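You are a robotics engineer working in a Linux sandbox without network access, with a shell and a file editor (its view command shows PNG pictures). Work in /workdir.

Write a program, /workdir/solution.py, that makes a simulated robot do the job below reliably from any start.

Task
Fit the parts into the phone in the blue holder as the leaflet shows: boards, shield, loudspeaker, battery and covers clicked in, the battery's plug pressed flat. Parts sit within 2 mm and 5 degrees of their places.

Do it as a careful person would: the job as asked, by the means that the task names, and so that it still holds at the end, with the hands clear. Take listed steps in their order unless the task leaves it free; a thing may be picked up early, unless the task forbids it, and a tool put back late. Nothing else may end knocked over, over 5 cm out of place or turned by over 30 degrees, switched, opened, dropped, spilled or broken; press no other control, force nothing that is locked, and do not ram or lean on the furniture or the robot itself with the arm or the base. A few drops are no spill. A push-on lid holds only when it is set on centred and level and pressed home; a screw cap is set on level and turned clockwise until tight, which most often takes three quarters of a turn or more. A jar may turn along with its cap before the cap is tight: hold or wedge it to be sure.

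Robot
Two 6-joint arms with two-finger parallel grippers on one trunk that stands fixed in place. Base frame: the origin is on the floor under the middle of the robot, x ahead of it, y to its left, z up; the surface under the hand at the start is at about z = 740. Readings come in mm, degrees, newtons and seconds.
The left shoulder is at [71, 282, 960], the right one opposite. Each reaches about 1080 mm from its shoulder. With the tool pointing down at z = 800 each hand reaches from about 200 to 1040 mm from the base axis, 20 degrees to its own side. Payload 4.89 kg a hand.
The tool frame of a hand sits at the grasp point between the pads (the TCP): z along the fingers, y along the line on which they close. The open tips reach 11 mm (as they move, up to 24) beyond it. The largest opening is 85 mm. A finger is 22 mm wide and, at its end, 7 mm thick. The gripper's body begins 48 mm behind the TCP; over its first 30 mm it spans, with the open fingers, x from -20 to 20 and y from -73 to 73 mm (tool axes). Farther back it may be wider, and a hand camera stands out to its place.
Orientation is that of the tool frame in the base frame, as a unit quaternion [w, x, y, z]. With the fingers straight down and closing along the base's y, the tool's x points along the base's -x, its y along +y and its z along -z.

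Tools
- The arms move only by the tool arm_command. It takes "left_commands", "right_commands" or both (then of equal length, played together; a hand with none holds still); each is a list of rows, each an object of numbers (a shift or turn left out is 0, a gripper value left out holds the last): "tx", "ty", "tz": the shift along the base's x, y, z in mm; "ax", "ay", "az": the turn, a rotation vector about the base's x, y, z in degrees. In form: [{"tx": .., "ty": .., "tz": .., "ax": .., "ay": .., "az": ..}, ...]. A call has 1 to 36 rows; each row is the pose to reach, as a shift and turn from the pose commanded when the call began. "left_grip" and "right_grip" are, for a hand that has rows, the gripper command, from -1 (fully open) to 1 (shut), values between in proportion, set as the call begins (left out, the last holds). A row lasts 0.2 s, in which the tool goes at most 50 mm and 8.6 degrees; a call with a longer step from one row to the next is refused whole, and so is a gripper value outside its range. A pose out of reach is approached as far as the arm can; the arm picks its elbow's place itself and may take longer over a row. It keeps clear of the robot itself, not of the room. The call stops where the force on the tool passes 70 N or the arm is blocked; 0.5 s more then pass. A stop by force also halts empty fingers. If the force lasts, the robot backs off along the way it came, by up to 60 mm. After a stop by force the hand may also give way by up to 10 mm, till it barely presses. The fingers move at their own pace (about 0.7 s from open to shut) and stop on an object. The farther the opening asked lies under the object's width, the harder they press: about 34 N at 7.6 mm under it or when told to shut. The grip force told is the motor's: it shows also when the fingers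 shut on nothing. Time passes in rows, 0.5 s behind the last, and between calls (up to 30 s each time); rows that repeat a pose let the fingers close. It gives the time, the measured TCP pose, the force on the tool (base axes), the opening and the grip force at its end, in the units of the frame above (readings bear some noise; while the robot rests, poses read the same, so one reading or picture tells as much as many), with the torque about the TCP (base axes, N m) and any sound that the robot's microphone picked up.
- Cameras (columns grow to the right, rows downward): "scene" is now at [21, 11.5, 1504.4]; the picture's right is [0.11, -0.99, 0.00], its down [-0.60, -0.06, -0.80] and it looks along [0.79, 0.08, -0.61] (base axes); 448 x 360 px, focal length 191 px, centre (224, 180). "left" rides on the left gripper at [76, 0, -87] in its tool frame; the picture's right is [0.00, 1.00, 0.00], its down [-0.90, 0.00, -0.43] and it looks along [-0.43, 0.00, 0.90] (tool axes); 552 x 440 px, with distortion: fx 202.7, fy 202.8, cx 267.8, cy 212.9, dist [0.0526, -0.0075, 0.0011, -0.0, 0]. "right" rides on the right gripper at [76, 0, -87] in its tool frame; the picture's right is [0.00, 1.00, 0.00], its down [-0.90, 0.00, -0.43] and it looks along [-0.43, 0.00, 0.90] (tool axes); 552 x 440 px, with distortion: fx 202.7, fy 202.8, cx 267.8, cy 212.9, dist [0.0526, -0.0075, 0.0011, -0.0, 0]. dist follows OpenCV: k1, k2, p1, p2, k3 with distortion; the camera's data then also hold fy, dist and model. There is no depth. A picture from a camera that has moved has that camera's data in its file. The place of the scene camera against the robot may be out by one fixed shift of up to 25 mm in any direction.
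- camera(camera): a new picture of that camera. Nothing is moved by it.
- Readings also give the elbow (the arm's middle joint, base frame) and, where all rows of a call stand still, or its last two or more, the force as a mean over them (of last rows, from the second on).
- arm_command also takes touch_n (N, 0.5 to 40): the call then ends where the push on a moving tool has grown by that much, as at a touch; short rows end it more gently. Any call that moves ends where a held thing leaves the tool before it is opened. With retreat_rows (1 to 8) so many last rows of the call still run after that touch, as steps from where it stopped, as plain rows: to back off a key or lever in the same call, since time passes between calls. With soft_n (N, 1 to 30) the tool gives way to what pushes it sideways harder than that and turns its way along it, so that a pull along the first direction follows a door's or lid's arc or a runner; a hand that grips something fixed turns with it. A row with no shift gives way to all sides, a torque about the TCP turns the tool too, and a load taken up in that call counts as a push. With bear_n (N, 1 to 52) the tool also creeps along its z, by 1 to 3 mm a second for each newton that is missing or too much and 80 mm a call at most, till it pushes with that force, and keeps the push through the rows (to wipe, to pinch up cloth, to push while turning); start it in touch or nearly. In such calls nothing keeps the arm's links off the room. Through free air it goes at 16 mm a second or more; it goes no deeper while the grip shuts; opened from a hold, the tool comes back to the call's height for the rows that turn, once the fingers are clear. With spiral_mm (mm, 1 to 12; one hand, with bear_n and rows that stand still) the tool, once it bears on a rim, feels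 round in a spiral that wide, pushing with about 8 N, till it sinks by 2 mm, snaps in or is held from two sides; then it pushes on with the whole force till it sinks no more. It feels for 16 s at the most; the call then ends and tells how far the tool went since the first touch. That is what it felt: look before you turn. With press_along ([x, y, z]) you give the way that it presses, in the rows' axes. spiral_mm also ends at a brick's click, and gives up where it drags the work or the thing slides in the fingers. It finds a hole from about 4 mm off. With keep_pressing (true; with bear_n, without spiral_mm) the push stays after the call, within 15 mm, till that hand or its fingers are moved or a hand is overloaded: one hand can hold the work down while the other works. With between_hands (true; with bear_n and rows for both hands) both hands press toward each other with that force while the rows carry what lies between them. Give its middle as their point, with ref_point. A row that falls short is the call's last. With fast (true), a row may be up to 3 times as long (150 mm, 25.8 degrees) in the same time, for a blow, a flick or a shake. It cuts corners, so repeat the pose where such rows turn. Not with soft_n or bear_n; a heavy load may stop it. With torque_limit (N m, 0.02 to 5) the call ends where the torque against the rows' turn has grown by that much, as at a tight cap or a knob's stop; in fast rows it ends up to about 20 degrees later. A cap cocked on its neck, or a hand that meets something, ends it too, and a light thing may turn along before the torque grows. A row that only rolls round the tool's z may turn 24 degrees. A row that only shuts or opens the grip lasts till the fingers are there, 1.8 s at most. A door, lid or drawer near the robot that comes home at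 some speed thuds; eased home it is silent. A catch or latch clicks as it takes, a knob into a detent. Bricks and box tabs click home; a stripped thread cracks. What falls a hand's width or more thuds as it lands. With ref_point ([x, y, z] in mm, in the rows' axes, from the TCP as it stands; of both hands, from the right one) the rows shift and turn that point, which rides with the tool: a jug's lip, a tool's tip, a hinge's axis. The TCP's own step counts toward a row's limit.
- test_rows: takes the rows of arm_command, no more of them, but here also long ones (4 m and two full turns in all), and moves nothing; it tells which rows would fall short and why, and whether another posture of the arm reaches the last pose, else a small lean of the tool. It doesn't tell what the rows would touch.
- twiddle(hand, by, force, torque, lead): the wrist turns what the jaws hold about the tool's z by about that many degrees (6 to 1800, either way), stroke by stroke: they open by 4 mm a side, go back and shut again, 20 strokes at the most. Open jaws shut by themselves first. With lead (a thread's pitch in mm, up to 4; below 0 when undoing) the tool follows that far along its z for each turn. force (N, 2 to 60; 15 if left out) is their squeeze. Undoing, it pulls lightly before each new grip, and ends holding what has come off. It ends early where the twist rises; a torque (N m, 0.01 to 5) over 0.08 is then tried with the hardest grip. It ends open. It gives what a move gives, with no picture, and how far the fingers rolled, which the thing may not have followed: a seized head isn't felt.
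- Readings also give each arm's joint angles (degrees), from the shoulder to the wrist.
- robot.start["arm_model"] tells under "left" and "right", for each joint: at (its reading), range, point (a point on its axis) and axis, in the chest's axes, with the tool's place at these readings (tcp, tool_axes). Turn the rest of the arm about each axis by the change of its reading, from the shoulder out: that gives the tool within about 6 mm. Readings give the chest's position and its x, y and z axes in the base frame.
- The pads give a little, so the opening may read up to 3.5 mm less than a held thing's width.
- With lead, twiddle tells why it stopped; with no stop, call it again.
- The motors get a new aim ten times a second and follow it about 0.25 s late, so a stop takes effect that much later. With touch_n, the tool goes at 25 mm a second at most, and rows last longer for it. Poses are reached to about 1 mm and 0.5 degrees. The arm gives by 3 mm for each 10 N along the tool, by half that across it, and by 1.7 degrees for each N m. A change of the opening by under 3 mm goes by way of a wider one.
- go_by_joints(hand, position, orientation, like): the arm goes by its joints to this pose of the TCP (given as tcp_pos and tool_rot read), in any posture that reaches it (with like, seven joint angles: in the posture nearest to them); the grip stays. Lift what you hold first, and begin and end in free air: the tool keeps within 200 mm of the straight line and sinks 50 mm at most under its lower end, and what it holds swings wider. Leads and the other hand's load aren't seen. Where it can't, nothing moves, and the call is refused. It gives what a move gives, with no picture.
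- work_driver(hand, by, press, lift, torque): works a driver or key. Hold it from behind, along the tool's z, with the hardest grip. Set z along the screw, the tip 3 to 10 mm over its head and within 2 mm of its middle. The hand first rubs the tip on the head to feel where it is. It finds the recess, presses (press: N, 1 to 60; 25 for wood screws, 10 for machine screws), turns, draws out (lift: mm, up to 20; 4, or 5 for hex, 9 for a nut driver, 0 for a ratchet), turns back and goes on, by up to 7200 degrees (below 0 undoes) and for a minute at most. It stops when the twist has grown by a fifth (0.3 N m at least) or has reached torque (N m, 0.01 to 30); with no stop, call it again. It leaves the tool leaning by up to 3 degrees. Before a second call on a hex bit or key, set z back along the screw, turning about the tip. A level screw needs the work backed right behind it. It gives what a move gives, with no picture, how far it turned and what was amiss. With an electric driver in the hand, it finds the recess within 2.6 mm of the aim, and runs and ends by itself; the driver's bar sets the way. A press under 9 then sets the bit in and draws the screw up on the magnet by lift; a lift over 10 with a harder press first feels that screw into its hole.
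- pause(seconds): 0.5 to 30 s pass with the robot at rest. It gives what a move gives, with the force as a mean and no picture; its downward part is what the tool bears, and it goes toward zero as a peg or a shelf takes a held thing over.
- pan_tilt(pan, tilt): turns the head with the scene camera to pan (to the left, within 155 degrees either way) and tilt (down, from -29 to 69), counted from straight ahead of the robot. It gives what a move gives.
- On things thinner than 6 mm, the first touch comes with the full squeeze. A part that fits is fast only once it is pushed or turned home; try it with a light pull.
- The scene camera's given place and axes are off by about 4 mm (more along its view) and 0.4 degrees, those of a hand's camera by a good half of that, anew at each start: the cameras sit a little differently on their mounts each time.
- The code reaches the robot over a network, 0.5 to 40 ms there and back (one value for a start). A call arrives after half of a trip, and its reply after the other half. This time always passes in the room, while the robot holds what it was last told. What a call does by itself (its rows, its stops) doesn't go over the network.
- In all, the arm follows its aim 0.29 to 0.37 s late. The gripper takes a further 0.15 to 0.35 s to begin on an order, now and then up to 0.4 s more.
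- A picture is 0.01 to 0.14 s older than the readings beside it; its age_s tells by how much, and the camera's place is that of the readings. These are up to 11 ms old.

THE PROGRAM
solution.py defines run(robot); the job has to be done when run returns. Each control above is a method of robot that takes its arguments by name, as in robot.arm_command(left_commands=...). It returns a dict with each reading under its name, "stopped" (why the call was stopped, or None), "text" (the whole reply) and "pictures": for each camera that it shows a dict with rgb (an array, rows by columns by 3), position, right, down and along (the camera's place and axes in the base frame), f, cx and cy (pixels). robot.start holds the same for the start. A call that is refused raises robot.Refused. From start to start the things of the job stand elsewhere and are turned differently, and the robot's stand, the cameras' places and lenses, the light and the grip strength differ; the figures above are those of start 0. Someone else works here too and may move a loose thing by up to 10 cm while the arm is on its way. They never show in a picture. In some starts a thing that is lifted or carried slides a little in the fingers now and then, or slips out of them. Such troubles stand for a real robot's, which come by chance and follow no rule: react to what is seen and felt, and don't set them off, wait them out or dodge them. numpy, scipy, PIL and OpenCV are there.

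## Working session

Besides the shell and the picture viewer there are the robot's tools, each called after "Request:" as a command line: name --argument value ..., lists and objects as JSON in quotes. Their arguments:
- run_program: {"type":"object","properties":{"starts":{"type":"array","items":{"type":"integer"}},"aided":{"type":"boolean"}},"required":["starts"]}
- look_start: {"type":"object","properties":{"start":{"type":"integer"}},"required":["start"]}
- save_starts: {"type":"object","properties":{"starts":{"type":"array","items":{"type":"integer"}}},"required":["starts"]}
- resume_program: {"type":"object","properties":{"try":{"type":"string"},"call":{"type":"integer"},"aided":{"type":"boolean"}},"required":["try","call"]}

Start 0 reads:
clock: 0.0
left_tcp_pos: [659.3, 333.5, 1001.7]
left_tool_rot: [0.0, 0.0, 1.0, 0.0]
left_wrist_force: [-0.8, 0.8, -0.6]
left_ft_torque: [0.01, -0.01, 0.0]
left_grip_width: 85.2
left_gripper_force: 0.1
left_joint angles: [-4.6, 16.2, 0.0, 92.3, 108.5, 90.0, -4.6]
left_elbow: [179.4, 421.2, 1367.5]
right_tcp_pos: [625.8, -158.4, 1032.1]
right_tool_rot: [0.0, 0.0, 1.0, 0.0]
right_wrist_force: [0.4, 0.0, 0.0]
right_ft_torque: [0.01, 0.01, -0.02]
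right_grip_width: 85.0
right_gripper_force: 0.2
right_joint angles: [12.4, 17.5, 0.0, 86.0, 103.5, 90.0, 12.4]
right_elbow: [182.4, -386.6, 1366.2]
chest position: [-0.1, -0.2, 959.9]
chest axes: [[1.0, -0.0002, 0.0], [0.0002, 1.0, 0.0], [0.0, 0.0, 1.0]]
head pan, tilt: [6.1, 37.3]
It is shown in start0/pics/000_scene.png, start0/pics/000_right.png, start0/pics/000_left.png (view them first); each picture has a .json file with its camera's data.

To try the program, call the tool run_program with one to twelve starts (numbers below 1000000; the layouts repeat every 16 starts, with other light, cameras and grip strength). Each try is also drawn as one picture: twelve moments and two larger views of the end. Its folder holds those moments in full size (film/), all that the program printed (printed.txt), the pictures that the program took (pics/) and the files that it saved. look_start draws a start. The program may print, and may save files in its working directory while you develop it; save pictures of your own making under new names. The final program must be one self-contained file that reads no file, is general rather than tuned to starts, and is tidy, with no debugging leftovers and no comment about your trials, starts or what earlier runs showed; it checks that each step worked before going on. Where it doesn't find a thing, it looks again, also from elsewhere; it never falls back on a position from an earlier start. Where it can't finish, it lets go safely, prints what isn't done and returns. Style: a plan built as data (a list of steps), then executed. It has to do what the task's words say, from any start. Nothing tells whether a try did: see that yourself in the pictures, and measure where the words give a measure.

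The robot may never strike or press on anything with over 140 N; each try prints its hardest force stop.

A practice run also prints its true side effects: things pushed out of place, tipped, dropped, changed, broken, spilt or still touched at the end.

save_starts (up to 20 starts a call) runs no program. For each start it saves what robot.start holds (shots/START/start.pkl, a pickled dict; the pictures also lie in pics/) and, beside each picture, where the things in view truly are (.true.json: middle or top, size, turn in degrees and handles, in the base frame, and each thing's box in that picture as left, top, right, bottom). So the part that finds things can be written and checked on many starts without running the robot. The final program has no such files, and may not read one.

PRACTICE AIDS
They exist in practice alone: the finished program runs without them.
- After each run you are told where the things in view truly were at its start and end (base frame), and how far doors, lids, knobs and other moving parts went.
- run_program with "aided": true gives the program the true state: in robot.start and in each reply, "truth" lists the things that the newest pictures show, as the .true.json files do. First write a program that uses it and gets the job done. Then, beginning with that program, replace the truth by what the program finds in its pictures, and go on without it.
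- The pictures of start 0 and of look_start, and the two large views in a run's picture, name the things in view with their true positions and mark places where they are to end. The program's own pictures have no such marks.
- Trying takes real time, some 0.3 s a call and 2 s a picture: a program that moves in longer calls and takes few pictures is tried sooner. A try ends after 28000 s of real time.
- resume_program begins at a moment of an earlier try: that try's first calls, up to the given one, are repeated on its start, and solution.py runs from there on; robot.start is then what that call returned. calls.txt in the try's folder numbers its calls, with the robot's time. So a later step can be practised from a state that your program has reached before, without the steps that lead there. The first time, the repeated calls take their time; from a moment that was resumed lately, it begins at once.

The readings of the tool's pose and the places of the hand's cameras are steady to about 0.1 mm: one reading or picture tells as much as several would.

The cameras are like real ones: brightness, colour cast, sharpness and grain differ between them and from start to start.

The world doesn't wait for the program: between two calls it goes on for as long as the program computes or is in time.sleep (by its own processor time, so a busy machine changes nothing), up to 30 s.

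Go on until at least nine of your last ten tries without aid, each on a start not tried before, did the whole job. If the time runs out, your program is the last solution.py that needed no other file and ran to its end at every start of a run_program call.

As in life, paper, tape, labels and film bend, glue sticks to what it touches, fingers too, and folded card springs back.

```bash
cd /workdir; ls -laR . | head -50; cat start0/pics/*.json; nproc; python3 -c "import cv2,scipy,numpy;print(cv2.__version__,scipy.__version__,numpy.__version__)"
```

```text
.:
total 16
drwxr-xr-x  4 agent agent 4096 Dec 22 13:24 .
drwxr-xr-x 22 root  root  4096 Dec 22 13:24 ..
drwxr-xr-x  2 agent agent 4096 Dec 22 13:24 pics
drwxr-xr-x  3 agent agent 4096 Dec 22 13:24 start0

./pics:
total 8
drwxr-xr-x 2 agent agent 4096 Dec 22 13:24 .
drwxr-xr-x 4 agent agent 4096 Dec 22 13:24 ..

./start0:
total 12
drwxr-xr-x 3 agent agent 4096 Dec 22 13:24 .
drwxr-xr-x 4 agent agent 4096 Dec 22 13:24 ..
drwxr-xr-x 2 agent agent 4096 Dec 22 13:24 pics

./start0/pics:
total 820
drwxr-xr-x 2 agent agent   4096 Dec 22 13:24 .
drwxr-xr-x 3 agent agent   4096 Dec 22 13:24 ..
-rw-r--r-- 1 agent agent    269 Jan  1  1970 000_left.json
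-rw-r--r-- 1 agent agent 305562 Jan  1  1970 000_left.png
-rw-r--r-- 1 agent agent    270 Jan  1  1970 000_right.json
-rw-r--r-- 1 agent agent 302474 Jan  1  1970 000_right.png
-rw-r--r-- 1 agent agent    194 Jan  1  1970 000_scene.json
-rw-r--r-- 1 agent agent 206645 Jan  1  1970 000_scene.png
{"position": [583.5, 332.1, 1088.5], "right": [0.0014, 1.0, 0.0009], "down": [0.9021, -0.0017, 0.4315], "along": [0.4315, 0.0003, -0.9021], "f": 202.7, "cx": 267.8, "cy": 212.9, "fy": 202.8, "dist": [0.0526, -0.0075, 0.0011, -0.0, 0], "model": "radial", "age_s": 0.055}{"position": [550.6, -158.2, 1118.9], "right": [0.0012, 1.0, 0.0017], "down": [0.9022, -0.0018, 0.4313], "along": [0.4313, 0.0011, -0.9022], "f": 202.7, "cx": 267.8, "cy": 212.9, "fy": 202.8, "dist": [0.0526, -0.0075, 0.0011, -0.0, 0], "model": "radial", "age_s": 0.043}{"position": [21.0, 11.5, 1504.4], "right": [0.1066, -0.9943, 0.0], "down": [-0.6028, -0.0646, -0.7953], "along": [0.7907, 0.0847, -0.6062], "f": 191.1, "cx": 224.0, "cy": 180.0, "age_s": 0.051}2
4.12.0 1.16.1 2.3.5
```

View /workdir/start0/pics/000_scene.png

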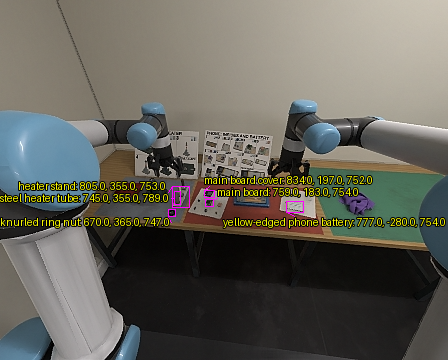

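View /workdir/start0/pics/000_right.png

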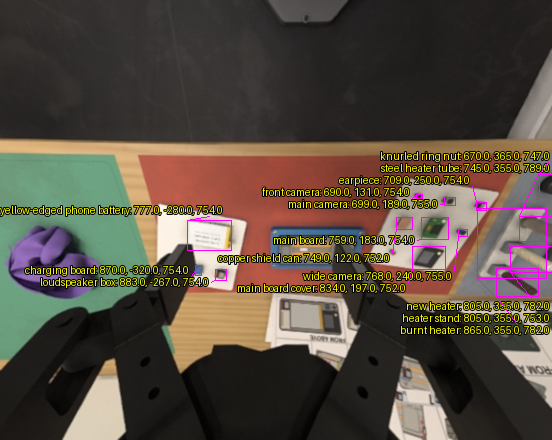

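View /workdir/start0/pics/000_left.png

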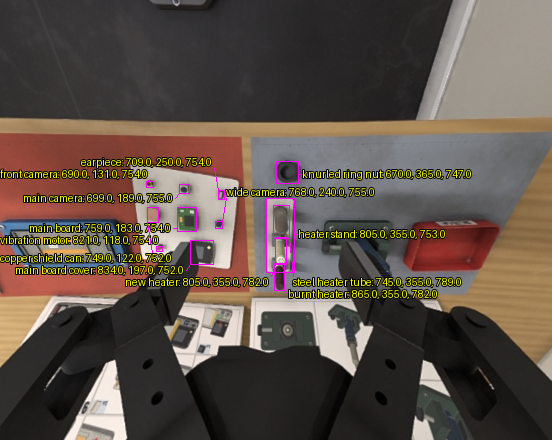

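Request:
save_starts --starts '[0,1,2,3,4,5,6,7,8,9,10,11,12,13,14,15]'

```text
shots/0: start.pkl, pics/000_scene.true.json, pics/000_right.true.json, pics/000_left.true.json
shots/1: start.pkl, pics/000_scene.true.json, pics/000_right.true.json, pics/000_left.true.json
shots/2: start.pkl, pics/000_scene.true.json, pics/000_right.true.json, pics/000_left.true.json
shots/3: start.pkl, pics/000_scene.true.json, pics/000_right.true.json, pics/000_left.true.json
shots/4: start.pkl, pics/000_scene.true.json, pics/000_right.true.json, pics/000_left.true.json
shots/5: start.pkl, pics/000_scene.true.json, pics/000_right.true.json, pics/000_left.true.json
shots/6: start.pkl, pics/000_scene.true.json, pics/000_right.true.json, pics/000_left.true.json
shots/7: start.pkl, pics/000_scene.true.json, pics/000_right.true.json, pics/000_left.true.json
shots/8: start.pkl, pics/000_scene.true.json, pics/000_right.true.json, pics/000_left.true.json
shots/9: start.pkl, pics/000_scene.true.json, pics/000_right.true.json, pics/000_left.true.json
shots/10: start.pkl, pics/000_scene.true.json, pics/000_right.true.json, pics/000_left.true.json
shots/11: start.pkl, pics/000_scene.true.json, pics/000_right.true.json, pics/000_left.true.json
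shots/12: start.pkl, pics/000_scene.true.json, pics/000_right.true.json, pics/000_left.true.json
shots/13: start.pkl, pics/000_scene.true.json, pics/000_right.true.json, pics/000_left.true.json
shots/14: start.pkl, pics/000_scene.true.json, pics/000_right.true.json, pics/000_left.true.json
shots/15: start.pkl, pics/000_scene.true.json, pics/000_right.true.json, pics/000_left.true.json
```

Request:
look_start --start 1

```text
clock: 0.0
left_tcp_pos: [581.0, 337.2, 1088.5]
left_tool_rot: [0.0, 0.0, 1.0, 0.0]
left_wrist_force: [0.8, -0.4, -0.7]
left_ft_torque: [-0.01, -0.01, 0.0]
left_grip_width: 85.4
left_gripper_force: 0.1
left_joint angles: [-5.7, 2.9, 0.0, 94.9, 97.9, 90.0, -5.7]
left_elbow: [83.3, 416.9, 1383.3]
right_tcp_pos: [538.2, -156.0, 1050.2]
right_tool_rot: [0.0, 0.0, 1.0, 0.0]
right_wrist_force: [0.2, 0.3, -0.3]
right_ft_torque: [-0.01, 0.0, -0.02]
right_grip_width: 84.9
right_gripper_force: 0.0
right_joint angles: [14.7, 6.5, 0.0, 96.8, 103.3, 90.0, 14.7]
right_elbow: [105.5, -402.3, 1383.7]
chest position: [-0.1, 0.1, 959.9]
chest axes: [[1.0, -0.0002, 0.0], [0.0002, 1.0, 0.0], [0.0, 0.0, 1.0]]
head pan, tilt: [5.7, 42.9]
pictures: runs/002_start1/pics/000_scene.png, runs/002_start1/pics/000_right.png, runs/002_start1/pics/000_left.png
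```

```bash
cd /workdir; ls -R shots/0; for c in scene right left; do echo; echo $c; cat shots/0/pics/000_$c.true.json; done; python3 -c "
import pickle
d=pickle.load(open('shots/0/start.pkl','rb'))
for k,v in d.items():
    if k!='pictures': print(k,':',v)
for k,v in d['pictures'].items(): print(k,{a:(b if a!='rgb' else b.shape) for a,b in v.items()})
"
```

```text
shots/0:
pics
start.pkl

shots/0/pics:
000_left.json
000_left.png
000_left.true.json
000_right.json
000_right.png
000_right.true.json
000_scene.json
000_scene.png
000_scene.true.json

scene
{"time_s": 0.0, "things": [{"name": "main camera", "centre": [699.0, 189.0, 755.0], "size": [14.0, 14.0, 5.0], "yaw": -93.0, "tilt": 0, "foot_top_z": [752.0, 757.0]}, {"name": "wide camera", "centre": [768.0, 240.0, 755.0], "size": [11.0, 11.0, 5.0], "yaw": -107.0, "tilt": 0, "foot_top_z": [752.0, 757.0]}, {"name": "front camera", "centre": [690.0, 131.0, 754.0], "size": [8.0, 8.0, 4.0], "yaw": -95.0, "tilt": 0, "foot_top_z": [752.0, 756.0]}, {"name": "earpiece", "centre": [709.0, 250.0, 754.0], "size": [7.0, 15.0, 4.0], "yaw": -104.0, "tilt": 0, "foot_top_z": [752.0, 756.0]}, {"name": "vibration motor", "centre": [821.0, 118.0, 754.0], "size": [10.0, 10.0, 4.0], "yaw": -99.0, "tilt": 0, "foot_top_z": [752.0, 756.0]}, {"name": "main board", "centre": [759.0, 183.0, 754.0], "size": [32.0, 47.0, 3.0], "yaw": -96.0, "tilt": 0, "foot_top_z": [752.0, 755.0], "box": [205, 199, 213, 206]}, {"name": "copper shield can", "centre": [749.0, 122.0, 752.0], "size": [20.0, 25.0, 2.0], "yaw": -103.0, "tilt": 0, "foot_top_z": [751.0, 753.0]}, {"name": "charging board", "centre": [870.0, -320.0, 754.0], "size": [22.0, 26.0, 4.0], "yaw": -98.0, "tilt": 0, "foot_top_z": [752.0, 756.0]}, {"name": "loudspeaker box", "centre": [883.0, -267.0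, 754.0], "size": [22.0, 22.0, 5.0], "yaw": -109.0, "tilt": 0, "foot_top_z": [752.0, 757.0]}, {"name": "yellow-edged phone battery", "centre": [777.0, -280.0, 754.0], "size": [84.0, 58.0, 4.0], "yaw": -101.0, "tilt": 0, "foot_top_z": [752.0, 756.0], "box": [286, 201, 303, 212]}, {"name": "main board cover", "centre": [834.0, 197.0, 752.0], "size": [44.0, 51.0, 3.0], "yaw": -102.0, "tilt": 0, "foot_top_z": [750.0, 753.0], "box": [204, 190, 214, 197]}, {"name": "steel heater tube", "centre": [745.0, 355.0, 789.0], "size": [27.0, 27.0, 86.0], "yaw": -90.0, "tilt": 0, "foot_top_z": [746.0, 832.0], "box": [174, 191, 180, 204]}, {"name": "knurled ring nut", "centre": [670.0, 365.0, 747.0], "size": [36.0, 36.0, 15.0], "yaw": -90.0, "tilt": 0, "foot_top_z": [740.0, 755.0], "box": [168, 209, 175, 216]}, {"name": "new heater", "centre": [805.0, 355.0, 782.0], "size": [18.0, 18.0, 66.0], "yaw": -90.0, "tilt": 0, "foot_top_z": [748.0, 815.0]}, {"name": "heater stand", "centre": [805.0, 355.0, 753.0], "size": [50.0, 170.0, 26.0], "yaw": -90.0, "tilt": 0, "foot_top_z": [740.0, 766.0], "box": [172, 186, 189, 207]}, {"name": "burnt heater", "centre": [865.0, 355.0, 782.0], "size": [18.0, 18.0, 66.0], "yaw": -90.0, "tilt": 0, "foot_top_z": [748.0, 815.0]}]}
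right
{"time_s": 0.0, "things": [{"name": "main camera", "centre": [699.0, 189.0, 755.0], "size": [14.0, 14.0, 5.0], "yaw": -93.0, "tilt": 0, "foot_top_z": [752.0, 757.0], "box": [444, 197, 455, 205]}, {"name": "wide camera", "centre": [768.0, 240.0, 755.0], "size": [11.0, 11.0, 5.0], "yaw": -107.0, "tilt": 0, "foot_top_z": [752.0, 757.0], "box": [458, 229, 467, 236]}, {"name": "front camera", "centre": [690.0, 131.0, 754.0], "size": [8.0, 8.0, 4.0], "yaw": -95.0, "tilt": 0, "foot_top_z": [752.0, 756.0], "box": [416, 194, 422, 198]}, {"name": "earpiece", "centre": [709.0, 250.0, 754.0], "size": [7.0, 15.0, 4.0], "yaw": -104.0, "tilt": 0, "foot_top_z": [752.0, 756.0], "box": [476, 202, 486, 210]}, {"name": "vibration motor", "centre": [821.0, 118.0, 754.0], "size": [10.0, 10.0, 4.0], "yaw": -99.0, "tilt": 0, "foot_top_z": [752.0, 756.0]}, {"name": "main board", "centre": [759.0, 183.0, 754.0], "size": [32.0, 47.0, 3.0], "yaw": -96.0, "tilt": 0, "foot_top_z": [752.0, 755.0], "box": [421, 217, 448, 239]}, {"name": "copper shield can", "centre": [749.0, 122.0, 752.0], "size": [20.0, 25.0, 2.0], "yaw": -103.0, "tilt": 0, "foot_top_z": [751.0, 753.0], "box": [396, 217, 412, 229]}, {"name": "charging board", "centre": [870.0, -320.0, 754.0], "size": [22.0, 26.0, 4.0], "yaw": -98.0, "tilt": 0, "foot_top_z": [752.0, 756.0], "box": [195, 265, 201, 275]}, {"name": "loudspeaker box", "centre": [883.0, -267.0, 754.0], "size": [22.0, 22.0, 5.0], "yaw": -109.0, "tilt": 0, "foot_top_z": [752.0, 757.0], "box": [215, 269, 226, 280]}, {"name": "yellow-edged phone battery", "centre": [777.0, -280.0, 754.0], "size": [84.0, 58.0, 4.0], "yaw": -101.0, "tilt": 0, "foot_top_z": [752.0, 756.0], "box": [187, 220, 231, 250]}, {"name": "main board cover", "centre": [834.0, 197.0, 752.0], "size": [44.0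, 51.0, 3.0], "yaw": -102.0, "tilt": 0, "foot_top_z": [750.0, 753.0], "box": [412, 246, 445, 269]}, {"name": "steel heater tube", "centre": [745.0, 355.0, 789.0], "size": [27.0, 27.0, 86.0], "yaw": -90.0, "tilt": 0, "foot_top_z": [746.0, 832.0], "box": [519, 216, 558, 241]}, {"name": "knurled ring nut", "centre": [670.0, 365.0, 747.0], "size": [36.0, 36.0, 15.0], "yaw": -90.0, "tilt": 0, "foot_top_z": [740.0, 755.0], "box": [539, 174, 558, 195]}, {"name": "new heater", "centre": [805.0, 355.0, 782.0], "size": [18.0, 18.0, 66.0], "yaw": -90.0, "tilt": 0, "foot_top_z": [748.0, 815.0], "box": [510, 246, 557, 272]}, {"name": "heater stand", "centre": [805.0, 355.0, 753.0], "size": [50.0, 170.0, 26.0], "yaw": -90.0, "tilt": 0, "foot_top_z": [740.0, 766.0], "box": [477, 208, 546, 278]}, {"name": "burnt heater", "centre": [865.0, 355.0, 782.0], "size": [18.0, 18.0, 66.0], "yaw": -90.0, "tilt": 0, "foot_top_z": [748.0, 815.0], "box": [496, 268, 538, 296]}]}
left
{"time_s": 0.0, "things": [{"name": "main camera", "centre": [699.0, 189.0, 755.0], "size": [14.0, 14.0, 5.0], "yaw": -93.0, "tilt": 0, "foot_top_z": [752.0, 757.0], "box": [179, 184, 189, 193]}, {"name": "wide camera", "centre": [768.0, 240.0, 755.0], "size": [11.0, 11.0, 5.0], "yaw": -107.0, "tilt": 0, "foot_top_z": [752.0, 757.0], "box": [215, 221, 222, 228]}, {"name": "front camera", "centre": [690.0, 131.0, 754.0], "size": [8.0, 8.0, 4.0], "yaw": -95.0, "tilt": 0, "foot_top_z": [752.0, 756.0], "box": [146, 181, 153, 187]}, {"name": "earpiece", "centre": [709.0, 250.0, 754.0], "size": [7.0, 15.0, 4.0], "yaw": -104.0, "tilt": 0, "foot_top_z": [752.0, 756.0], "box": [218, 190, 224, 199]}, {"name": "vibration motor", "centre": [821.0, 118.0, 754.0], "size": [10.0, 10.0, 4.0], "yaw": -99.0, "tilt": 0, "foot_top_z": [752.0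, 756.0], "box": [156, 246, 162, 251]}, {"name": "main board", "centre": [759.0, 183.0, 754.0], "size": [32.0, 47.0, 3.0], "yaw": -96.0, "tilt": 0, "foot_top_z": [752.0, 755.0], "box": [177, 207, 196, 231]}, {"name": "copper shield can", "centre": [749.0, 122.0, 752.0], "size": [20.0, 25.0, 2.0], "yaw": -103.0, "tilt": 0, "foot_top_z": [751.0, 753.0], "box": [147, 207, 158, 222]}, {"name": "charging board", "centre": [870.0, -320.0, 754.0], "size": [22.0, 26.0, 4.0], "yaw": -98.0, "tilt": 0, "foot_top_z": [752.0, 756.0]}, {"name": "loudspeaker box", "centre": [883.0, -267.0, 754.0], "size": [22.0, 22.0, 5.0], "yaw": -109.0, "tilt": 0, "foot_top_z": [752.0, 757.0]}, {"name": "yellow-edged phone battery", "centre": [777.0, -280.0, 754.0], "size": [84.0, 58.0, 4.0], "yaw": -101.0, "tilt": 0, "foot_top_z": [752.0, 756.0]}, {"name": "main board cover", "centre": [834.0, 197.0, 752.0], "size": [44.0, 51.0, 3.0], "yaw": -102.0, "tilt": 0, "foot_top_z": [750.0, 753.0], "box": [190, 240, 213, 264]}, {"name": "steel heater tube", "centre": [745.0, 355.0, 789.0], "size": [27.0, 27.0, 86.0], "yaw": -90.0, "tilt": 0, "foot_top_z": [746.0, 832.0], "box": [273, 205, 289, 238]}, {"name": "knurled ring nut", "centre": [670.0, 365.0, 747.0], "size": [36.0, 36.0, 15.0], "yaw": -90.0, "tilt": 0, "foot_top_z": [740.0, 755.0], "box": [276, 161, 298, 183]}, {"name": "new heater", "centre": [805.0, 355.0, 782.0], "size": [18.0, 18.0, 66.0], "yaw": -90.0, "tilt": 0, "foot_top_z": [748.0, 815.0], "box": [275, 237, 286, 264]}, {"name": "heater stand", "centre": [805.0, 355.0, 753.0], "size": [50.0, 170.0, 26.0], "yaw": -90.0, "tilt": 0, "foot_top_z": [740.0, 766.0], "box": [266, 198, 294, 272]}, {"name": "burnt heater", "centre": [865.0, 355.0, 782.0], "size": [18.0, 18.0, 66.0], "yaw": -90.0, "tilt":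 0, "foot_top_z": [748.0, 815.0], "box": [274, 263, 284, 290]}]}stopped : None
text : clock: 0.0
left_tcp_pos: [659.3, 333.5, 1001.7]
left_tool_rot: [0.0, 0.0, 1.0, 0.0]
left_wrist_force: [-0.8, 0.8, -0.6]
left_ft_torque: [0.01, -0.01, 0.0]
left_grip_width: 85.2
left_gripper_force: 0.1
left_joint angles: [-4.6, 16.2, 0.0, 92.3, 108.5, 90.0, -4.6]
left_elbow: [179.4, 421.2, 1367.5]
right_tcp_pos: [625.8, -158.4, 1032.1]
right_tool_rot: [0.0, 0.0, 1.0, 0.0]
right_wrist_force: [0.4, 0.0, 0.0]
right_ft_torque: [0.01, 0.01, -0.02]
right_grip_width: 85.0
right_gripper_force: 0.2
right_joint angles: [12.4, 17.5, 0.0, 86.0, 103.5, 90.0, 12.4]
right_elbow: [182.4, -386.6, 1366.2]
chest position: [-0.1, -0.2, 959.9]
chest axes: [[1.0, -0.0002, 0.0], [0.0002, 1.0, 0.0], [0.0, 0.0, 1.0]]
head pan, tilt: [6.1, 37.3]
clock : 0.0
left_tcp_pos : [659.3, 333.5, 1001.7]
left_tool_rot : [0.0, 0.0, 1.0, 0.0]
left_wrist_force : [-0.8, 0.8, -0.6]
left_ft_torque : [0.01, -0.01, 0.0]
left_grip_width : 85.2
left_gripper_force : 0.1
left_joint angles : [-4.6, 16.2, 0.0, 92.3, 108.5, 90.0, -4.6]
left_elbow : [179.4, 421.2, 1367.5]
right_tcp_pos : [625.8, -158.4, 1032.1]
right_tool_rot : [0.0, 0.0, 1.0, 0.0]
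right_wrist_force : [0.4, 0.0, 0.0]
right_ft_torque : [0.01, 0.01, -0.02]
right_grip_width : 85.0
right_gripper_force : 0.2
right_joint angles : [12.4, 17.5, 0.0, 86.0, 103.5, 90.0, 12.4]
right_elbow : [182.4, -386.6, 1366.2]
chest position : [-0.1, -0.2, 959.9]
chest axes : [[1.0, -0.0002, 0.0], [0.0002, 1.0, 0.0], [0.0, 0.0, 1.0]]
head pan, tilt : [6.1, 37.3]
arm_model : {'left': {'at': [-4.58, 16.21, 0.0, 92.27, 108.48, 90.0, -4.59], 'range': [[-170.0, 170.0], [-95.0, 112.0], [0.0, 0.0], [2.0, 164.0], [-66.0, 273.0], [-170.0, 170.0], [-175.0, 175.0]], 'point': [[60.0, 420.0, 0.0], [71.0, 282.4, 0.0], [71.0, 282.4, 0.0], [178.8, 422.5, 408.1], [549.4, 452.2, 283.8], [559.6, 325.6, 283.8], [659.2, 333.6, 183.8]], 'axis': [[0.0, 0.0, -1.0], [-0.0798, 0.9968, 0.0], [0.0, 0.0, 0.0], [-0.0798, 0.9968, 0.0], [0.0798, -0.9968, 0.0], [0.9968, 0.0798, 0.0], [0.0, 0.0001, 1.0]], 'slides': [False, False, False, False, False, False, False], 'tcp': [659.2, 333.5, 41.8], 'tool_axes': [[-1.0, 0.0002, 0.0], [0.0002, 1.0, -0.0001], [0.0, -0.0001, -1.0]]}, 'right': {'at': [12.41, 17.51, 0.0, 85.95, 103.45, 89.96, 12.4], 'range': [[-170.0, 170.0], [-95.0, 112.0], [0.0, 0.0], [2.0, 164.0], [-66.0, 273.0], [-170.0, 170.0], [-175.0, 175.0]], 'point': [[60.0, -420.0, 0.0], [30.4, -285.2, 0.0], [30.4, -285.2, 0.0], [183.4, -385.7, 405.3], [555.7, -303.8, 314.0], [528.4, -179.8, 314.0], [626.1, -158.2, 214.0]], 'axis': [[0.0, 0.0, 1.0], [-0.2148, 0.9767, 0.0], [0.0, 0.0, 0.0], [-0.2148, 0.9767, 0.0], [0.2148, -0.9767, 0.0], [-0.9767, -0.2148, 0.0001], [-0.0003, 0.0006, -1.0]], 'slides': [False, False, False, False, False, False, False], 'tcp': [626.0, -158.1, 72.0], 'tool_axes': [[-1.0, 0.0, 0.0003], [0.0, 1.0, 0.0006], [-0.0003, 0.0006, -1.0]]}}
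scene {'position': array([  21. ,   11.5, 1504.4]), 'right': array([ 0.1066, -0.9943,  0.    ]), 'down': array([-0.6028, -0.0646, -0.7953]), 'along': array([ 0.7907,  0.0847, -0.6062]), 'f': 191.1, 'cx': 224.0, 'cy': 180.0, 'age_s': 0.051, 'rgb': (360, 448, 3)}
right {'position': array([ 550.6, -158.2, 1118.9]), 'right': array([0.0012, 1.    , 0.0017]), 'down': array([ 0.9022, -0.0018,  0.4313]), 'along': array([ 0.4313,  0.0011, -0.9022]), 'f': 202.7, 'cx': 267.8, 'cy': 212.9, 'fy': 202.8, 'dist': array([ 0.0526, -0.0075,  0.0011, -0.    ,  0.    ]), 'model': 'radial', 'age_s': 0.043, 'rgb': (440, 552, 3)}
left {'position': array([ 583.5,  332.1, 1088.5]), 'right': array([1.4e-03, 1.0e+00, 9.0e-04]), 'down': array([ 0.9021, -0.0017,  0.4315]), 'along': array([ 4.315e-01,  3.000e-04, -9.021e-01]), 'f': 202.7, 'cx': 267.8, 'cy': 212.9, 'fy': 202.8, 'dist': array([ 0.0526, -0.0075,  0.0011, -0.    ,  0.    ]), 'model': 'radial', 'age_s': 0.055, 'rgb': (440, 552, 3)}
```

```bash
cd /workdir; cat > truth.py <<'E'
import json,glob
def truth(s):
    T={}
    for c in ('scene','right','left'):
        d=json.load(open(f'/workdir/shots/{s}/pics/000_{c}.true.json'))
        for t in d['things']: T.setdefault(t['name'],t)
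    return T
if __name__=='__main__':
    import pickle
    for s in range(16):
        d=pickle.load(open(f'shots/{s}/start.pkl','rb'))
        print('---',s,d['left_tcp_pos'],d['right_tcp_pos'],d['chest position'],d['head pan, tilt'])
        for n,t in truth(s).items(): print('  ',n,t['centre'],t['size'],t['yaw'],t['foot_top_z'])
E
python3 truth.py | sed 's/\.0//g' | head -130
python3 -c "
from PIL import Image
W=Image.new('RGB',(4*448,4*260))
for s in range(16):
    im=Image.open(f'shots/{s}/pics/000_scene.png').crop((112,115,336,245)).resize((448,260),Image.LANCZOS)
    W.paste(im,((s%4)*448,(s//4)*260))
W.save('pics/all_scene.png')
"
```

```text
--- 0 [659.3, 333.5, 1001.7] [625.8, -158.4, 1032.1] [-0.1, -0.2, 959.9] [6.1, 37.3]
   main camera [699, 189, 755] [14, 14, 5] -93 [752, 757]
   wide camera [768, 240, 755] [11, 11, 5] -107 [752, 757]
   front camera [690, 131, 754] [8, 8, 4] -95 [752, 756]
   earpiece [709, 250, 754] [7, 15, 4] -104 [752, 756]
   vibration motor [821, 118, 754] [10, 10, 4] -99 [752, 756]
   main board [759, 183, 754] [32, 47, 3] -96 [752, 755]
   copper shield can [749, 122, 752] [20, 25, 2] -103 [751, 753]
   charging board [870, -320, 754] [22, 26, 4] -98 [752, 756]
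   loudspeaker box [883, -267, 754] [22, 22, 5] -109 [752, 757]
   yellow-edged phone battery [777, -280, 754] [84, 58, 4] -101 [752, 756]
   main board cover [834, 197, 752] [44, 51, 3] -102 [750, 753]
   steel heater tube [745, 355, 789] [27, 27, 86] -90 [746, 832]
   knurled ring nut [670, 365, 747] [36, 36, 15] -90 [740, 755]
   new heater [805, 355, 782] [18, 18, 66] -90 [748, 815]
   heater stand [805, 355, 753] [50, 170, 26] -90 [740, 766]
   burnt heater [865, 355, 782] [18, 18, 66] -90 [748, 815]
--- 1 [581, 337.2, 1088.5] [538.2, -156, 1050.2] [-0.1, 0.1, 959.9] [5.7, 42.9]
   main camera [735, 256, 755] [14, 14, 5] -79 [752, 757]
   wide camera [789, 324, 755] [11, 11, 5] -93 [752, 757]
   earpiece [729, 318, 754] [7, 15, 4] -90 [752, 756]
   main board [795, 266, 754] [32, 47, 3] -82 [752, 755]
   copper shield can [801, 204, 752] [20, 25, 2] -89 [751, 753]
   charging board [822, -160, 754] [22, 26, 4] -92 [752, 756]
   loudspeaker box [828, -106, 754] [22, 22, 5] -103 [752, 757]
   yellow-edged phone battery [724, -131, 754] [84, 58, 4] -95 [752, 756]
   main board cover [864, 299, 752] [44, 51, 3] -88 [750, 753]
   white antenna cover [815, -218, 752] [24, 43, 3] -93 [750, 753]
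   steel heater tube [795, 455, 789] [27, 27, 86] -90 [746, 832]
   battery parts board [777, -155, 746] [180, 200, 12] -97 [740, 752]
   knurled ring nut [720, 465, 747] [36, 36, 15] -90 [740, 755]
   small parts board [807, 263, 746] [180, 200, 12] -85 [740, 752]
   new heater [855, 455, 782] [18, 18, 66] -90 [748, 815]
--- 2 [602.3, 242.8, 1058.4] [523.7, -199.2, 1081.1] [0.1, -0, 960] [-5.5, 46.7]
   main camera [669, 147, 755] [14, 14, 5] -58 [752, 757]
   wide camera [695, 229, 755] [11, 11, 5] -72 [752, 757]
   earpiece [641, 202, 754] [7, 15, 4] -69 [752, 756]
   main board [721, 177, 754] [32, 47, 3] -61 [752, 755]
   copper shield can [748, 121, 752] [20, 25, 2] -68 [751, 753]
   charging board [825, -257, 754] [22, 26, 4] -73 [752, 756]
   loudspeaker box [814, -204, 754] [22, 22, 5] -84 [752, 757]
   yellow-edged phone battery [724, -261, 754] [84, 58, 4] -76 [752, 756]
   main board cover [774, 232, 752] [44, 51, 3] -67 [750, 753]
   white antenna cover [838, -314, 752] [24, 43, 3] -74 [750, 753]
   steel heater tube [695, 355, 789] [27, 27, 86] -90 [746, 832]
   new heater [755, 355, 782] [18, 18, 66] -90 [748, 815]
   knurled ring nut [620, 365, 747] [36, 36, 15] -90 [740, 755]
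   small parts board [733, 179, 746] [180, 200, 12] -64 [740, 752]
   burnt heater [815, 355, 782] [18, 18, 66] -90 [748, 815]
   heater stand [755, 355, 753] [50, 170, 26] -90 [740, 766]
--- 3 [565.5, 212.5, 983.7] [643.9, -218.9, 1074.2] [0.2, -0, 959.9] [-1.8, 40.9]
   main camera [753, 134, 755] [14, 14, 5] -83 [752, 757]
   wide camera [812, 198, 755] [11, 11, 5] -97 [752, 757]
   front camera [755, 76, 754] [8, 8, 4] -85 [752, 756]
   earpiece [752, 196, 754] [7, 15, 4] -94 [752, 756]
   main board [813, 140, 754] [32, 47, 3] -86 [752, 755]
   copper shield can [815, 78, 752] [20, 25, 2] -93 [751, 753]
   charging board [971, -359, 754] [22, 26, 4] -85 [752, 756]
   loudspeaker box [971, -304, 754] [22, 22, 5] -96 [752, 757]
   yellow-edged phone battery [871, -340, 754] [84, 58, 4] -88 [752, 756]
   main board cover [885, 167, 752] [44, 51, 3] -92 [750, 753]
   white antenna cover [970, -417, 752] [24, 43, 3] -86 [750, 753]
   knurled ring nut [770, 315, 747] [36, 36, 15] -90 [740, 755]
   steel heater tube [845, 305, 789] [27, 27, 86] -90 [746, 832]
   small parts board [825, 136, 746] [180, 200, 12] -89 [740, 752]
   new heater [905, 305, 782] [18, 18, 66] -90 [748, 815]
   heater stand [905, 305, 753] [50, 170, 26] -90 [740, 766]
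--- 4 [500.6, 252.5, 1088.9] [611.7, -155.9, 994.7] [-0, 0.1, 960] [-2.6, 41.7]
   main camera [729, 196, 755] [14, 14, 5] -92 [752, 757]
   wide camera [796, 249, 755] [11, 11, 5] -106 [752, 757]
   front camera [721, 138, 754] [8, 8, 4] -94 [752, 756]
   earpiece [737, 257, 754] [7, 15, 4] -103 [752, 756]
   vibration motor [853, 128, 754] [10, 10, 4] -98 [752, 756]
   main board [789, 191, 754] [32, 47, 3] -95 [752, 755]
   copper shield can [780, 130, 752] [20, 25, 2] -102 [751, 753]
   charging board [906, -270, 754] [22, 26, 4] -78 [752, 756]
   loudspeaker box [899, -215, 754] [22, 22, 5] -89 [752, 757]
   yellow-edged phone battery [804, -265, 754] [84, 58, 4] -81 [752, 756]
   main board cover [863, 207, 752] [44, 51, 3] -101 [750, 753]
   white antenna cover [913, -327, 752] [24, 43, 3] -79 [750, 753]
   empty phone frame [865, -50, 754] [164, 76, 9] -90 [750, 759]
   battery parts board [861, -276, 746] [180, 200, 12] -83 [740, 752]
   knurled ring nut [720, 365, 747] [36, 36, 15] -90 [740, 755]
   steel heater tube [795, 355, 789] [27, 27, 86] -90 [746, 832]
--- 5 [531.8, 303.7, 1020.1] [521.3, -205.9, 1013.3] [0.2, -0.1, 960.1] [-2, 40.8]
   main camera [798, 200, 755] [14, 14, 5] -84 [752, 757]
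   wide camera [858, 262, 755] [11, 11, 5] -98 [752, 757]
   earpiece [798, 262, 754] [7, 15, 4] -95 [752, 756]
   main board [858, 204, 754] [32, 47, 3] -87 [752, 755]
   copper shield can [858, 142, 752] [20, 25, 2] -94 [751, 753]
   charging board [975, -271, 754] [22, 26, 4] -64 [752, 756]
   loudspeaker box [955, -220, 754] [22, 22, 5] -75 [752, 757]
   yellow-edged phone battery [875, -291, 754] [84, 58, 4] -67 [752, 756]
   main board cover [930, 229, 752] [44, 51, 3] -93 [750, 753]
   white antenna cover [996, -326, 752] [24, 43, 3] -65 [750, 753]
   knurled ring nut [820, 365, 747] [36, 36, 15] -90 [740, 755]
   steel heater tube [895, 355, 789] [27, 27, 86] -90 [746, 832]
--- 6 [688.2, 308.8, 1031.3] [552.6, -303.7, 1029.6] [-0, 0.2, 959.9] [-6.8, 41.5]
   main camera [787, 123, 755] [14, 14, 5] -90 [752, 757]
   wide camera [854, 179, 755] [11, 11, 5] -104 [752, 757]
   front camera [781, 66, 754] [8, 8, 4] -92 [752, 756]
   earpiece [794, 185, 754] [7, 15, 4] -101 [752, 756]
   main board [848, 121, 754] [32, 47, 3] -93 [752, 755]
   copper shield can [841, 59, 752] [20, 25, 2] -100 [751, 753]
   charging board [978, -315, 754] [22, 26, 4] -73 [752, 756]
   loudspeaker box [967, -261, 754] [22, 22, 5] -84 [752, 757]
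   yellow-edged phone battery [877, -317, 754] [84, 58, 4] -76 [752, 756]
   main board cover [922, 139, 752] [44, 51, 3] -99 [750, 753]
   white antenna cover [990, -372, 752] [24, 43, 3] -74 [750, 753]
   steel heater tube [845, 305, 789] [27, 27, 86] -90 [746, 832]
   knurled ring nut [770, 315, 747] [36, 36, 15] -90 [740, 755]
   new heater [905, 305, 782] [18, 18, 66] -90 [748, 815]
   heater stand [905, 305, 753] [50, 170, 26] -90 [740, 766]
   burnt heater [965, 305, 782] [18, 18, 66] -90 [748, 815]
--- 7 [585.8, 252.6, 1024.3] [598.7, -177.2, 1023.8] [-0.2, 0, 960.1] [-5.7, 45.7]
   main camera [666, 171, 755] [14, 14, 5] -69 [752, 757]
   wide camera [708, 246, 755] [11, 11, 5] -83 [752, 757]
   front camera [681, 115, 754] [8, 8, 4] -71 [752, 756]
   earpiece [650, 231, 754] [7, 15, 4] -80 [752, 756]
   main board [723, 190, 754] [32, 47, 3] -72 [752, 755]
   copper shield can [739, 130, 752] [20, 25, 2] -79 [751, 753]
   charging board [809, -263, 754] [22, 26, 4] -91 [752, 756]
   loudspeaker box [815, -208, 754] [22, 22, 5] -102 [752, 757]
   yellow-edged phone battery [711, -234, 754] [84, 58, 4] -94 [752, 756]
   main board cover [786, 234, 752] [44, 51, 3] -78 [750, 753]
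   white antenna cover [803, -320, 752] [24, 43, 3] -92 [750, 753]
   steel heater tube [745, 355, 789] [27, 27, 86] -90 [746, 832]
   knurled ring nut [670, 365, 747] [36, 36, 15] -90 [740, 755]
   small parts board [736, 189, 746] [180, 200, 12] -75 [740, 752]
   battery parts board [764, -258, 746] [180, 200, 12] -96 [740, 752]Traceback (most recent call last):
  File "/workdir/truth.py", line 13, in <module>
    for n,t in truth(s).items(): print('  ',n,t['centre'],t['size'],t['yaw'],t['foot_top_z'])
                                                          ~^^^^^^^^
KeyError: 'size'
```

View /workdir/pics/all_scene.png

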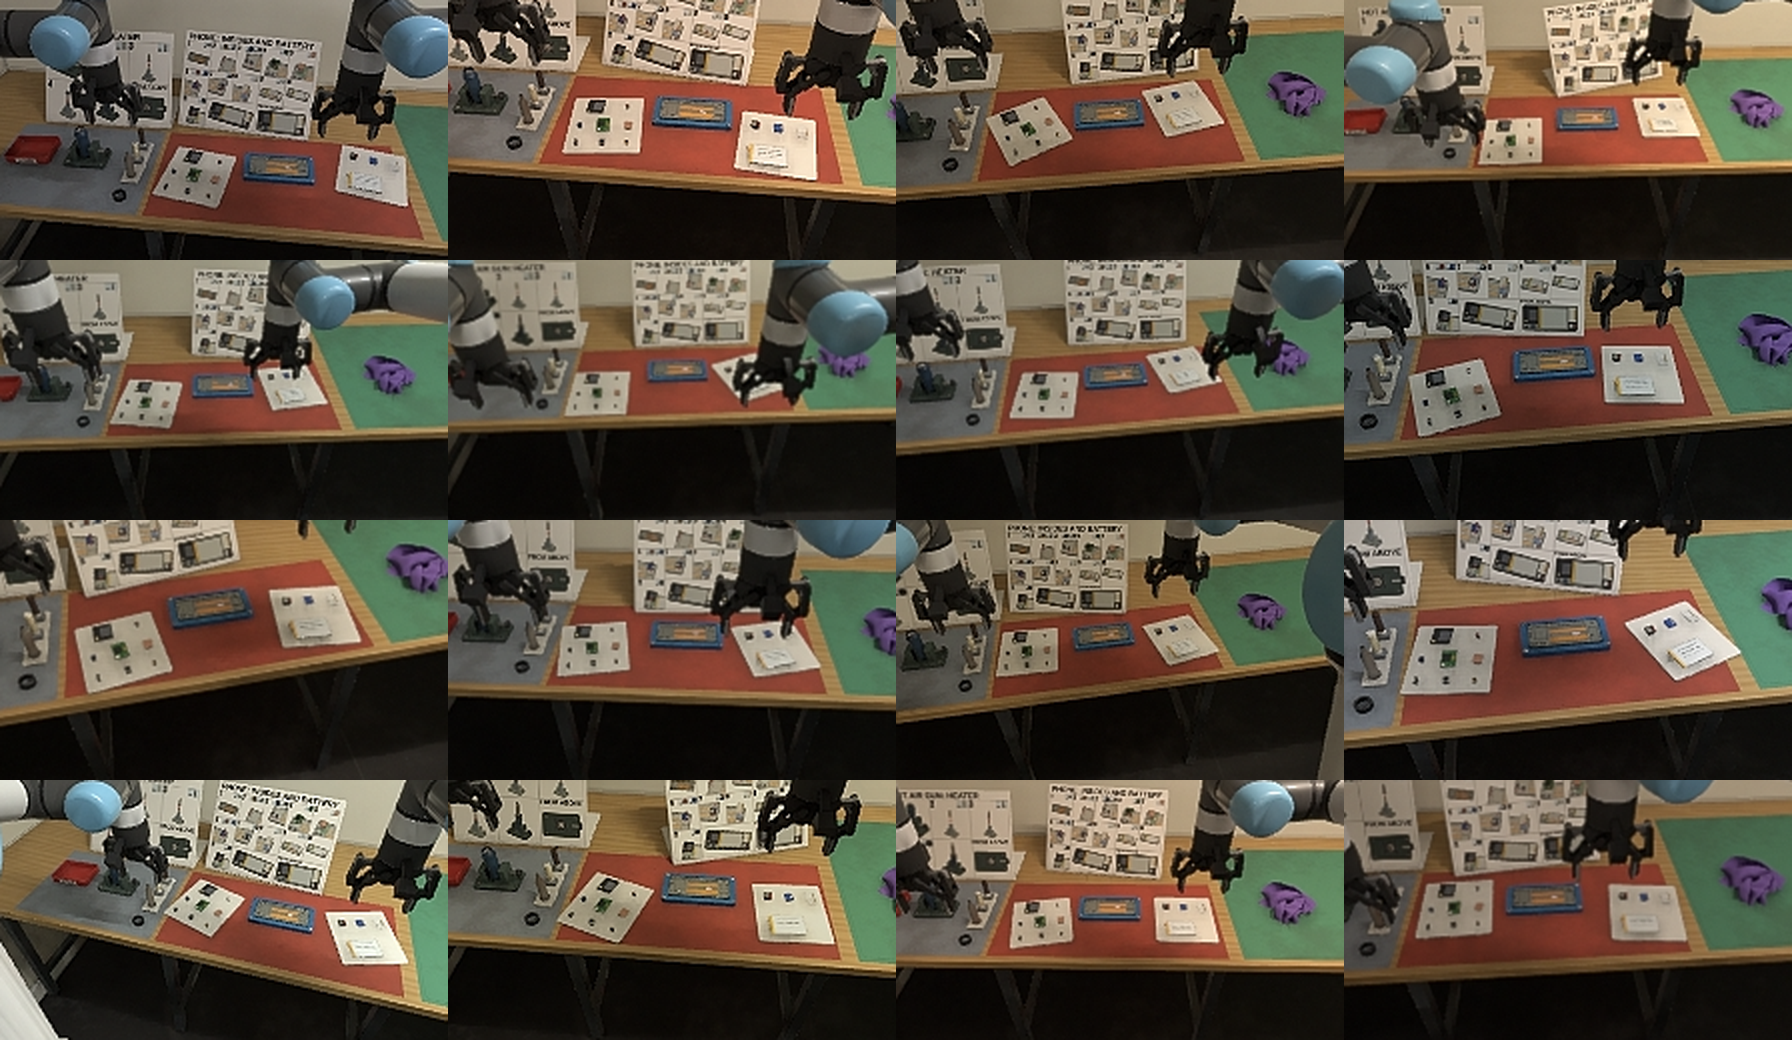

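```bash
cd /workdir; cat > t2.py <<'E'
from truth import *
import numpy as np,pickle
names=set()
for s in range(16):
    T=truth(s)
    for n,t in T.items():
        if n not in names: names.add(n); print(s,{k:v for k,v in t.items() if k!='box'})
for s in range(16):
    T=truth(s)
    print(s,[(n[:12],T[n].get('centre'),T[n].get('yaw')) for n in ('empty phone frame','main board','yellow-edged phone battery') if n in T])
for s in range(16):
    d=pickle.load(open(f'shots/{s}/start.pkl','rb'))
    print(s,[(c,p['rgb'].shape[:2],p['f'],p['cx'],p['cy'],p.get('model'),p.get('dist',np.zeros(0)).tolist()) for c,p in d['pictures'].items() if c!='left'], (d['pictures']['right']['position']-d['right_tcp_pos']).round(1),d['pictures']['right']['along'],(d['pictures']['left']['position']-d['left_tcp_pos']).round(1))
E
python3 t2.py | sed 's/\.0\b//g'
```

```text
0 {'name': 'main camera', 'centre': [699, 189, 755], 'size': [14, 14, 5], 'yaw': -93, 'tilt': 0, 'foot_top_z': [752, 757]}
0 {'name': 'wide camera', 'centre': [768, 240, 755], 'size': [11, 11, 5], 'yaw': -107, 'tilt': 0, 'foot_top_z': [752, 757]}
0 {'name': 'front camera', 'centre': [690, 131, 754], 'size': [8, 8, 4], 'yaw': -95, 'tilt': 0, 'foot_top_z': [752, 756]}
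0 {'name': 'earpiece', 'centre': [709, 250, 754], 'size': [7, 15, 4], 'yaw': -104, 'tilt': 0, 'foot_top_z': [752, 756]}
0 {'name': 'vibration motor', 'centre': [821, 118, 754], 'size': [10, 10, 4], 'yaw': -99, 'tilt': 0, 'foot_top_z': [752, 756]}
0 {'name': 'main board', 'centre': [759, 183, 754], 'size': [32, 47, 3], 'yaw': -96, 'tilt': 0, 'foot_top_z': [752, 755]}
0 {'name': 'copper shield can', 'centre': [749, 122, 752], 'size': [20, 25, 2], 'yaw': -103, 'tilt': 0, 'foot_top_z': [751, 753]}
0 {'name': 'charging board', 'centre': [870, -320, 754], 'size': [22, 26, 4], 'yaw': -98, 'tilt': 0, 'foot_top_z': [752, 756]}
0 {'name': 'loudspeaker box', 'centre': [883, -267, 754], 'size': [22, 22, 5], 'yaw': -109, 'tilt': 0, 'foot_top_z': [752, 757]}
0 {'name': 'yellow-edged phone battery', 'centre': [777, -280, 754], 'size': [84, 58, 4], 'yaw': -101, 'tilt': 0, 'foot_top_z': [752, 756]}
0 {'name': 'main board cover', 'centre': [834, 197, 752], 'size': [44, 51, 3], 'yaw': -102, 'tilt': 0, 'foot_top_z': [750, 753]}
0 {'name': 'steel heater tube', 'centre': [745, 355, 789], 'size': [27, 27, 86], 'yaw': -90, 'tilt': 0, 'foot_top_z': [746, 832]}
0 {'name': 'knurled ring nut', 'centre': [670, 365, 747], 'size': [36, 36, 15], 'yaw': -90, 'tilt': 0, 'foot_top_z': [740, 755]}
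0 {'name': 'new heater', 'centre': [805, 355, 782], 'size': [18, 18, 66], 'yaw': -90, 'tilt': 0, 'foot_top_z': [748, 815]}
0 {'name': 'heater stand', 'centre': [805, 355, 753], 'size': [50, 170, 26], 'yaw': -90, 'tilt': 0, 'foot_top_z': [740, 766]}
0 {'name': 'burnt heater', 'centre': [865, 355, 782], 'size': [18, 18, 66], 'yaw': -90, 'tilt': 0, 'foot_top_z': [748, 815]}
1 {'name': 'white antenna cover', 'centre': [815, -218, 752], 'size': [24, 43, 3], 'yaw': -93, 'tilt': 0, 'foot_top_z': [750, 753]}
1 {'name': 'battery parts board', 'centre': [777, -155, 746], 'size': [180, 200, 12], 'yaw': -97, 'tilt': 0, 'foot_top_z': [740, 752]}
1 {'name': 'small parts board', 'centre': [807, 263, 746], 'size': [180, 200, 12], 'yaw': -85, 'tilt': 0, 'foot_top_z': [740, 752]}
4 {'name': 'empty phone frame', 'centre': [865, -50, 754], 'size': [164, 76, 9], 'yaw': -90, 'tilt': 0, 'foot_top_z': [750, 759]}
8 {'name': 'battery ribbon plug', 'centre': [701, -316, 761], 'handles': [[701, -315, 762]], 'moves': 'turns', 'axis': [1, -0.09, 0], 'pivot': [701, -321, 756], 'now': 45, 'shut_open': [0, 70]}
0 [('main board', [759, 183, 754], -96), ('yellow-edged', [777, -280, 754], -101)]
1 [('main board', [795, 266, 754], -82), ('yellow-edged', [724, -131, 754], -95)]
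2 [('main board', [721, 177, 754], -61), ('yellow-edged', [724, -261, 754], -76)]
3 [('main board', [813, 140, 754], -86), ('yellow-edged', [871, -340, 754], -88)]
4 [('empty phone ', [865, -50, 754], -90), ('main board', [789, 191, 754], -95), ('yellow-edged', [804, -265, 754], -81)]
5 [('main board', [858, 204, 754], -87), ('yellow-edged', [875, -291, 754], -67)]
6 [('main board', [848, 121, 754], -93), ('yellow-edged', [877, -317, 754], -76)]
7 [('main board', [723, 190, 754], -72), ('yellow-edged', [711, -234, 754], -94)]
8 [('main board', [713, 70, 754], -78), ('yellow-edged', [689, -362, 754], -95)]
9 [('main board', [845, 249, 754], -77), ('yellow-edged', [823, -230, 754], -75)]
10 [('main board', [829, 145, 754], -89), ('yellow-edged', [759, -339, 754], -77)]
11 [('empty phone ', [765, -100, 754], -90), ('main board', [720, 154, 754], -93), ('yellow-edged', [672, -365, 754], -68)]
12 [('main board', [733, 300, 754], -105), ('yellow-edged', [689, -195, 754], -71)]
13 [('main board', [678, 246, 754], -106), ('yellow-edged', [651, -223, 754], -86)]
14 [('main board', [794, 260, 754], -77), ('yellow-edged', [771, -165, 754], -89)]
15 [('empty phone ', [815, 0, 754], -90), ('main board', [790, 230, 754], -85), ('yellow-edged', [702, -234, 754], -94)]
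0 [('scene', (360, 448), 191.1, 224, 180, None, []), ('right', (440, 552), 202.7, 267.8, 212.9, 'radial', [0.0526, -0.0075, 0.0011, -0, 0])] [-75.2   0.2  86.8] [ 0.4313  0.0011 -0.9022] [-75.8  -1.4  86.8]
1 [('scene', (360, 448), 222.6, 224, 180, None, []), ('right', (440, 552), 202.7, 267.8, 212.9, 'radial', [0.0526, -0.0075, 0.0011, -0, 0])] [-75.4   0.   86.8] [ 4.308e-01  7.000e-04 -9.025e-01] [-76.8  -1.2  86.7]
2 [('scene', (360, 448), 181.3, 224, 180, None, []), ('right', (440, 552), 202.7, 267.8, 212.9, 'radial', [0.0526, -0.0075, 0.0011, -0, 0])] [-75.8  -0.3  86.7] [ 4.298e-01 -3.000e-04 -9.029e-01] [-75.2   1.7  86.9]
3 [('scene', (360, 448), 178.5, 224, 180, None, []), ('right', (440, 552), 202.7, 267.8, 212.9, 'radial', [0.0526, -0.0075, 0.0011, -0, 0])] [-75.7  -0.4  86.8] [ 4.305e-01 -9.000e-04 -9.027e-01] [-76.9   1.   86.8]
4 [('scene', (360, 448), 169.1, 224, 180, None, []), ('right', (440, 552), 202.7, 267.8, 212.9, 'radial', [0.0526, -0.0075, 0.0011, -0, 0])] [-76.   -0.2  86.7] [ 4.309e-01 -1.000e-04 -9.024e-01] [-75.6   1.5  86.7]
5 [('scene', (360, 448), 177.8, 224, 180, None, []), ('right', (440, 552), 202.7, 267.8, 212.9, 'radial', [0.0526, -0.0075, 0.0011, -0, 0])] [-75.7   0.2  87. ] [ 0.4307  0.     -0.9025] [-74.5   0.4  87.1]
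6 [('scene', (360, 448), 182.6, 224, 180, None, []), ('right', (440, 552), 202.7, 267.8, 212.9, 'radial', [0.0526, -0.0075, 0.0011, -0, 0])] [-75.7   0.4  86.9] [ 4.304e-01 -5.000e-04 -9.027e-01] [-75.1  -1.5  86.6]
7 [('scene', (360, 448), 216, 224, 180, None, []), ('right', (440, 552), 202.7, 267.8, 212.9, 'radial', [0.0526, -0.0075, 0.0011, -0, 0])] [-75.4   0.2  86.8] [ 4.298e-01  8.000e-04 -9.030e-01] [-75.   -1.4  86.8]
8 [('scene', (360, 448), 221.7, 224, 180, None, []), ('right', (440, 552), 202.7, 267.8, 212.9, 'radial', [0.0526, -0.0075, 0.0011, -0, 0])] [-75.5   0.4  86.6] [ 0.4309 -0.0036 -0.9024] [-76.4  -1.3  86.7]
9 [('scene', (360, 448), 208.6, 224, 180, None, []), ('right', (440, 552), 202.7, 267.8, 212.9, 'radial', [0.0526, -0.0075, 0.0011, -0, 0])] [-76.3  -0.4  86.8] [ 0.4309 -0.001  -0.9024] [-76.1   1.4  86.7]
10 [('scene', (360, 448), 170.8, 224, 180, None, []), ('right', (440, 552), 202.7, 267.8, 212.9, 'radial', [0.0526, -0.0075, 0.0011, -0, 0])] [-75.6   0.2  86.6] [ 4.305e-01 -4.000e-04 -9.026e-01] [-74.9   0.8  87. ]
11 [('scene', (360, 448), 231.7, 224, 180, None, []), ('right', (440, 552), 202.7, 267.8, 212.9, 'radial', [0.0526, -0.0075, 0.0011, -0, 0])] [-75.7   0.4  86.7] [ 4.295e-01  1.000e-04 -9.031e-01] [-74.8  -0.7  86.6]
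12 [('scene', (360, 448), 167, 224, 180, None, []), ('right', (440, 552), 202.7, 267.8, 212.9, 'radial', [0.0526, -0.0075, 0.0011, -0, 0])] [-75.7  -0.3  86.9] [ 4.314e-01 -6.000e-04 -9.022e-01] [-76.7   0.7  86.9]
13 [('scene', (360, 448), 192.6, 224, 180, None, []), ('right', (440, 552), 202.7, 267.8, 212.9, 'radial', [0.0526, -0.0075, 0.0011, -0, 0])] [-76.1   0.5  86.9] [ 4.299e-01  9.000e-04 -9.029e-01] [-74.4  -0.2  86.9]
14 [('scene', (360, 448), 173.8, 224, 180, None, []), ('right', (440, 552), 202.7, 267.8, 212.9, 'radial', [0.0526, -0.0075, 0.0011, -0, 0])] [-75.2  -0.1  86.8] [ 0.4299 -0.0011 -0.9028] [-77.   -1.   86.9]
15 [('scene', (360, 448), 203.6, 224, 180, None, []), ('right', (440, 552), 202.7, 267.8, 212.9, 'radial', [0.0526, -0.0075, 0.0011, -0, 0])] [-75.3   0.3  86.6] [ 4.311e-01 -6.000e-04 -9.023e-01] [-76.3  -1.6  86.7]
```

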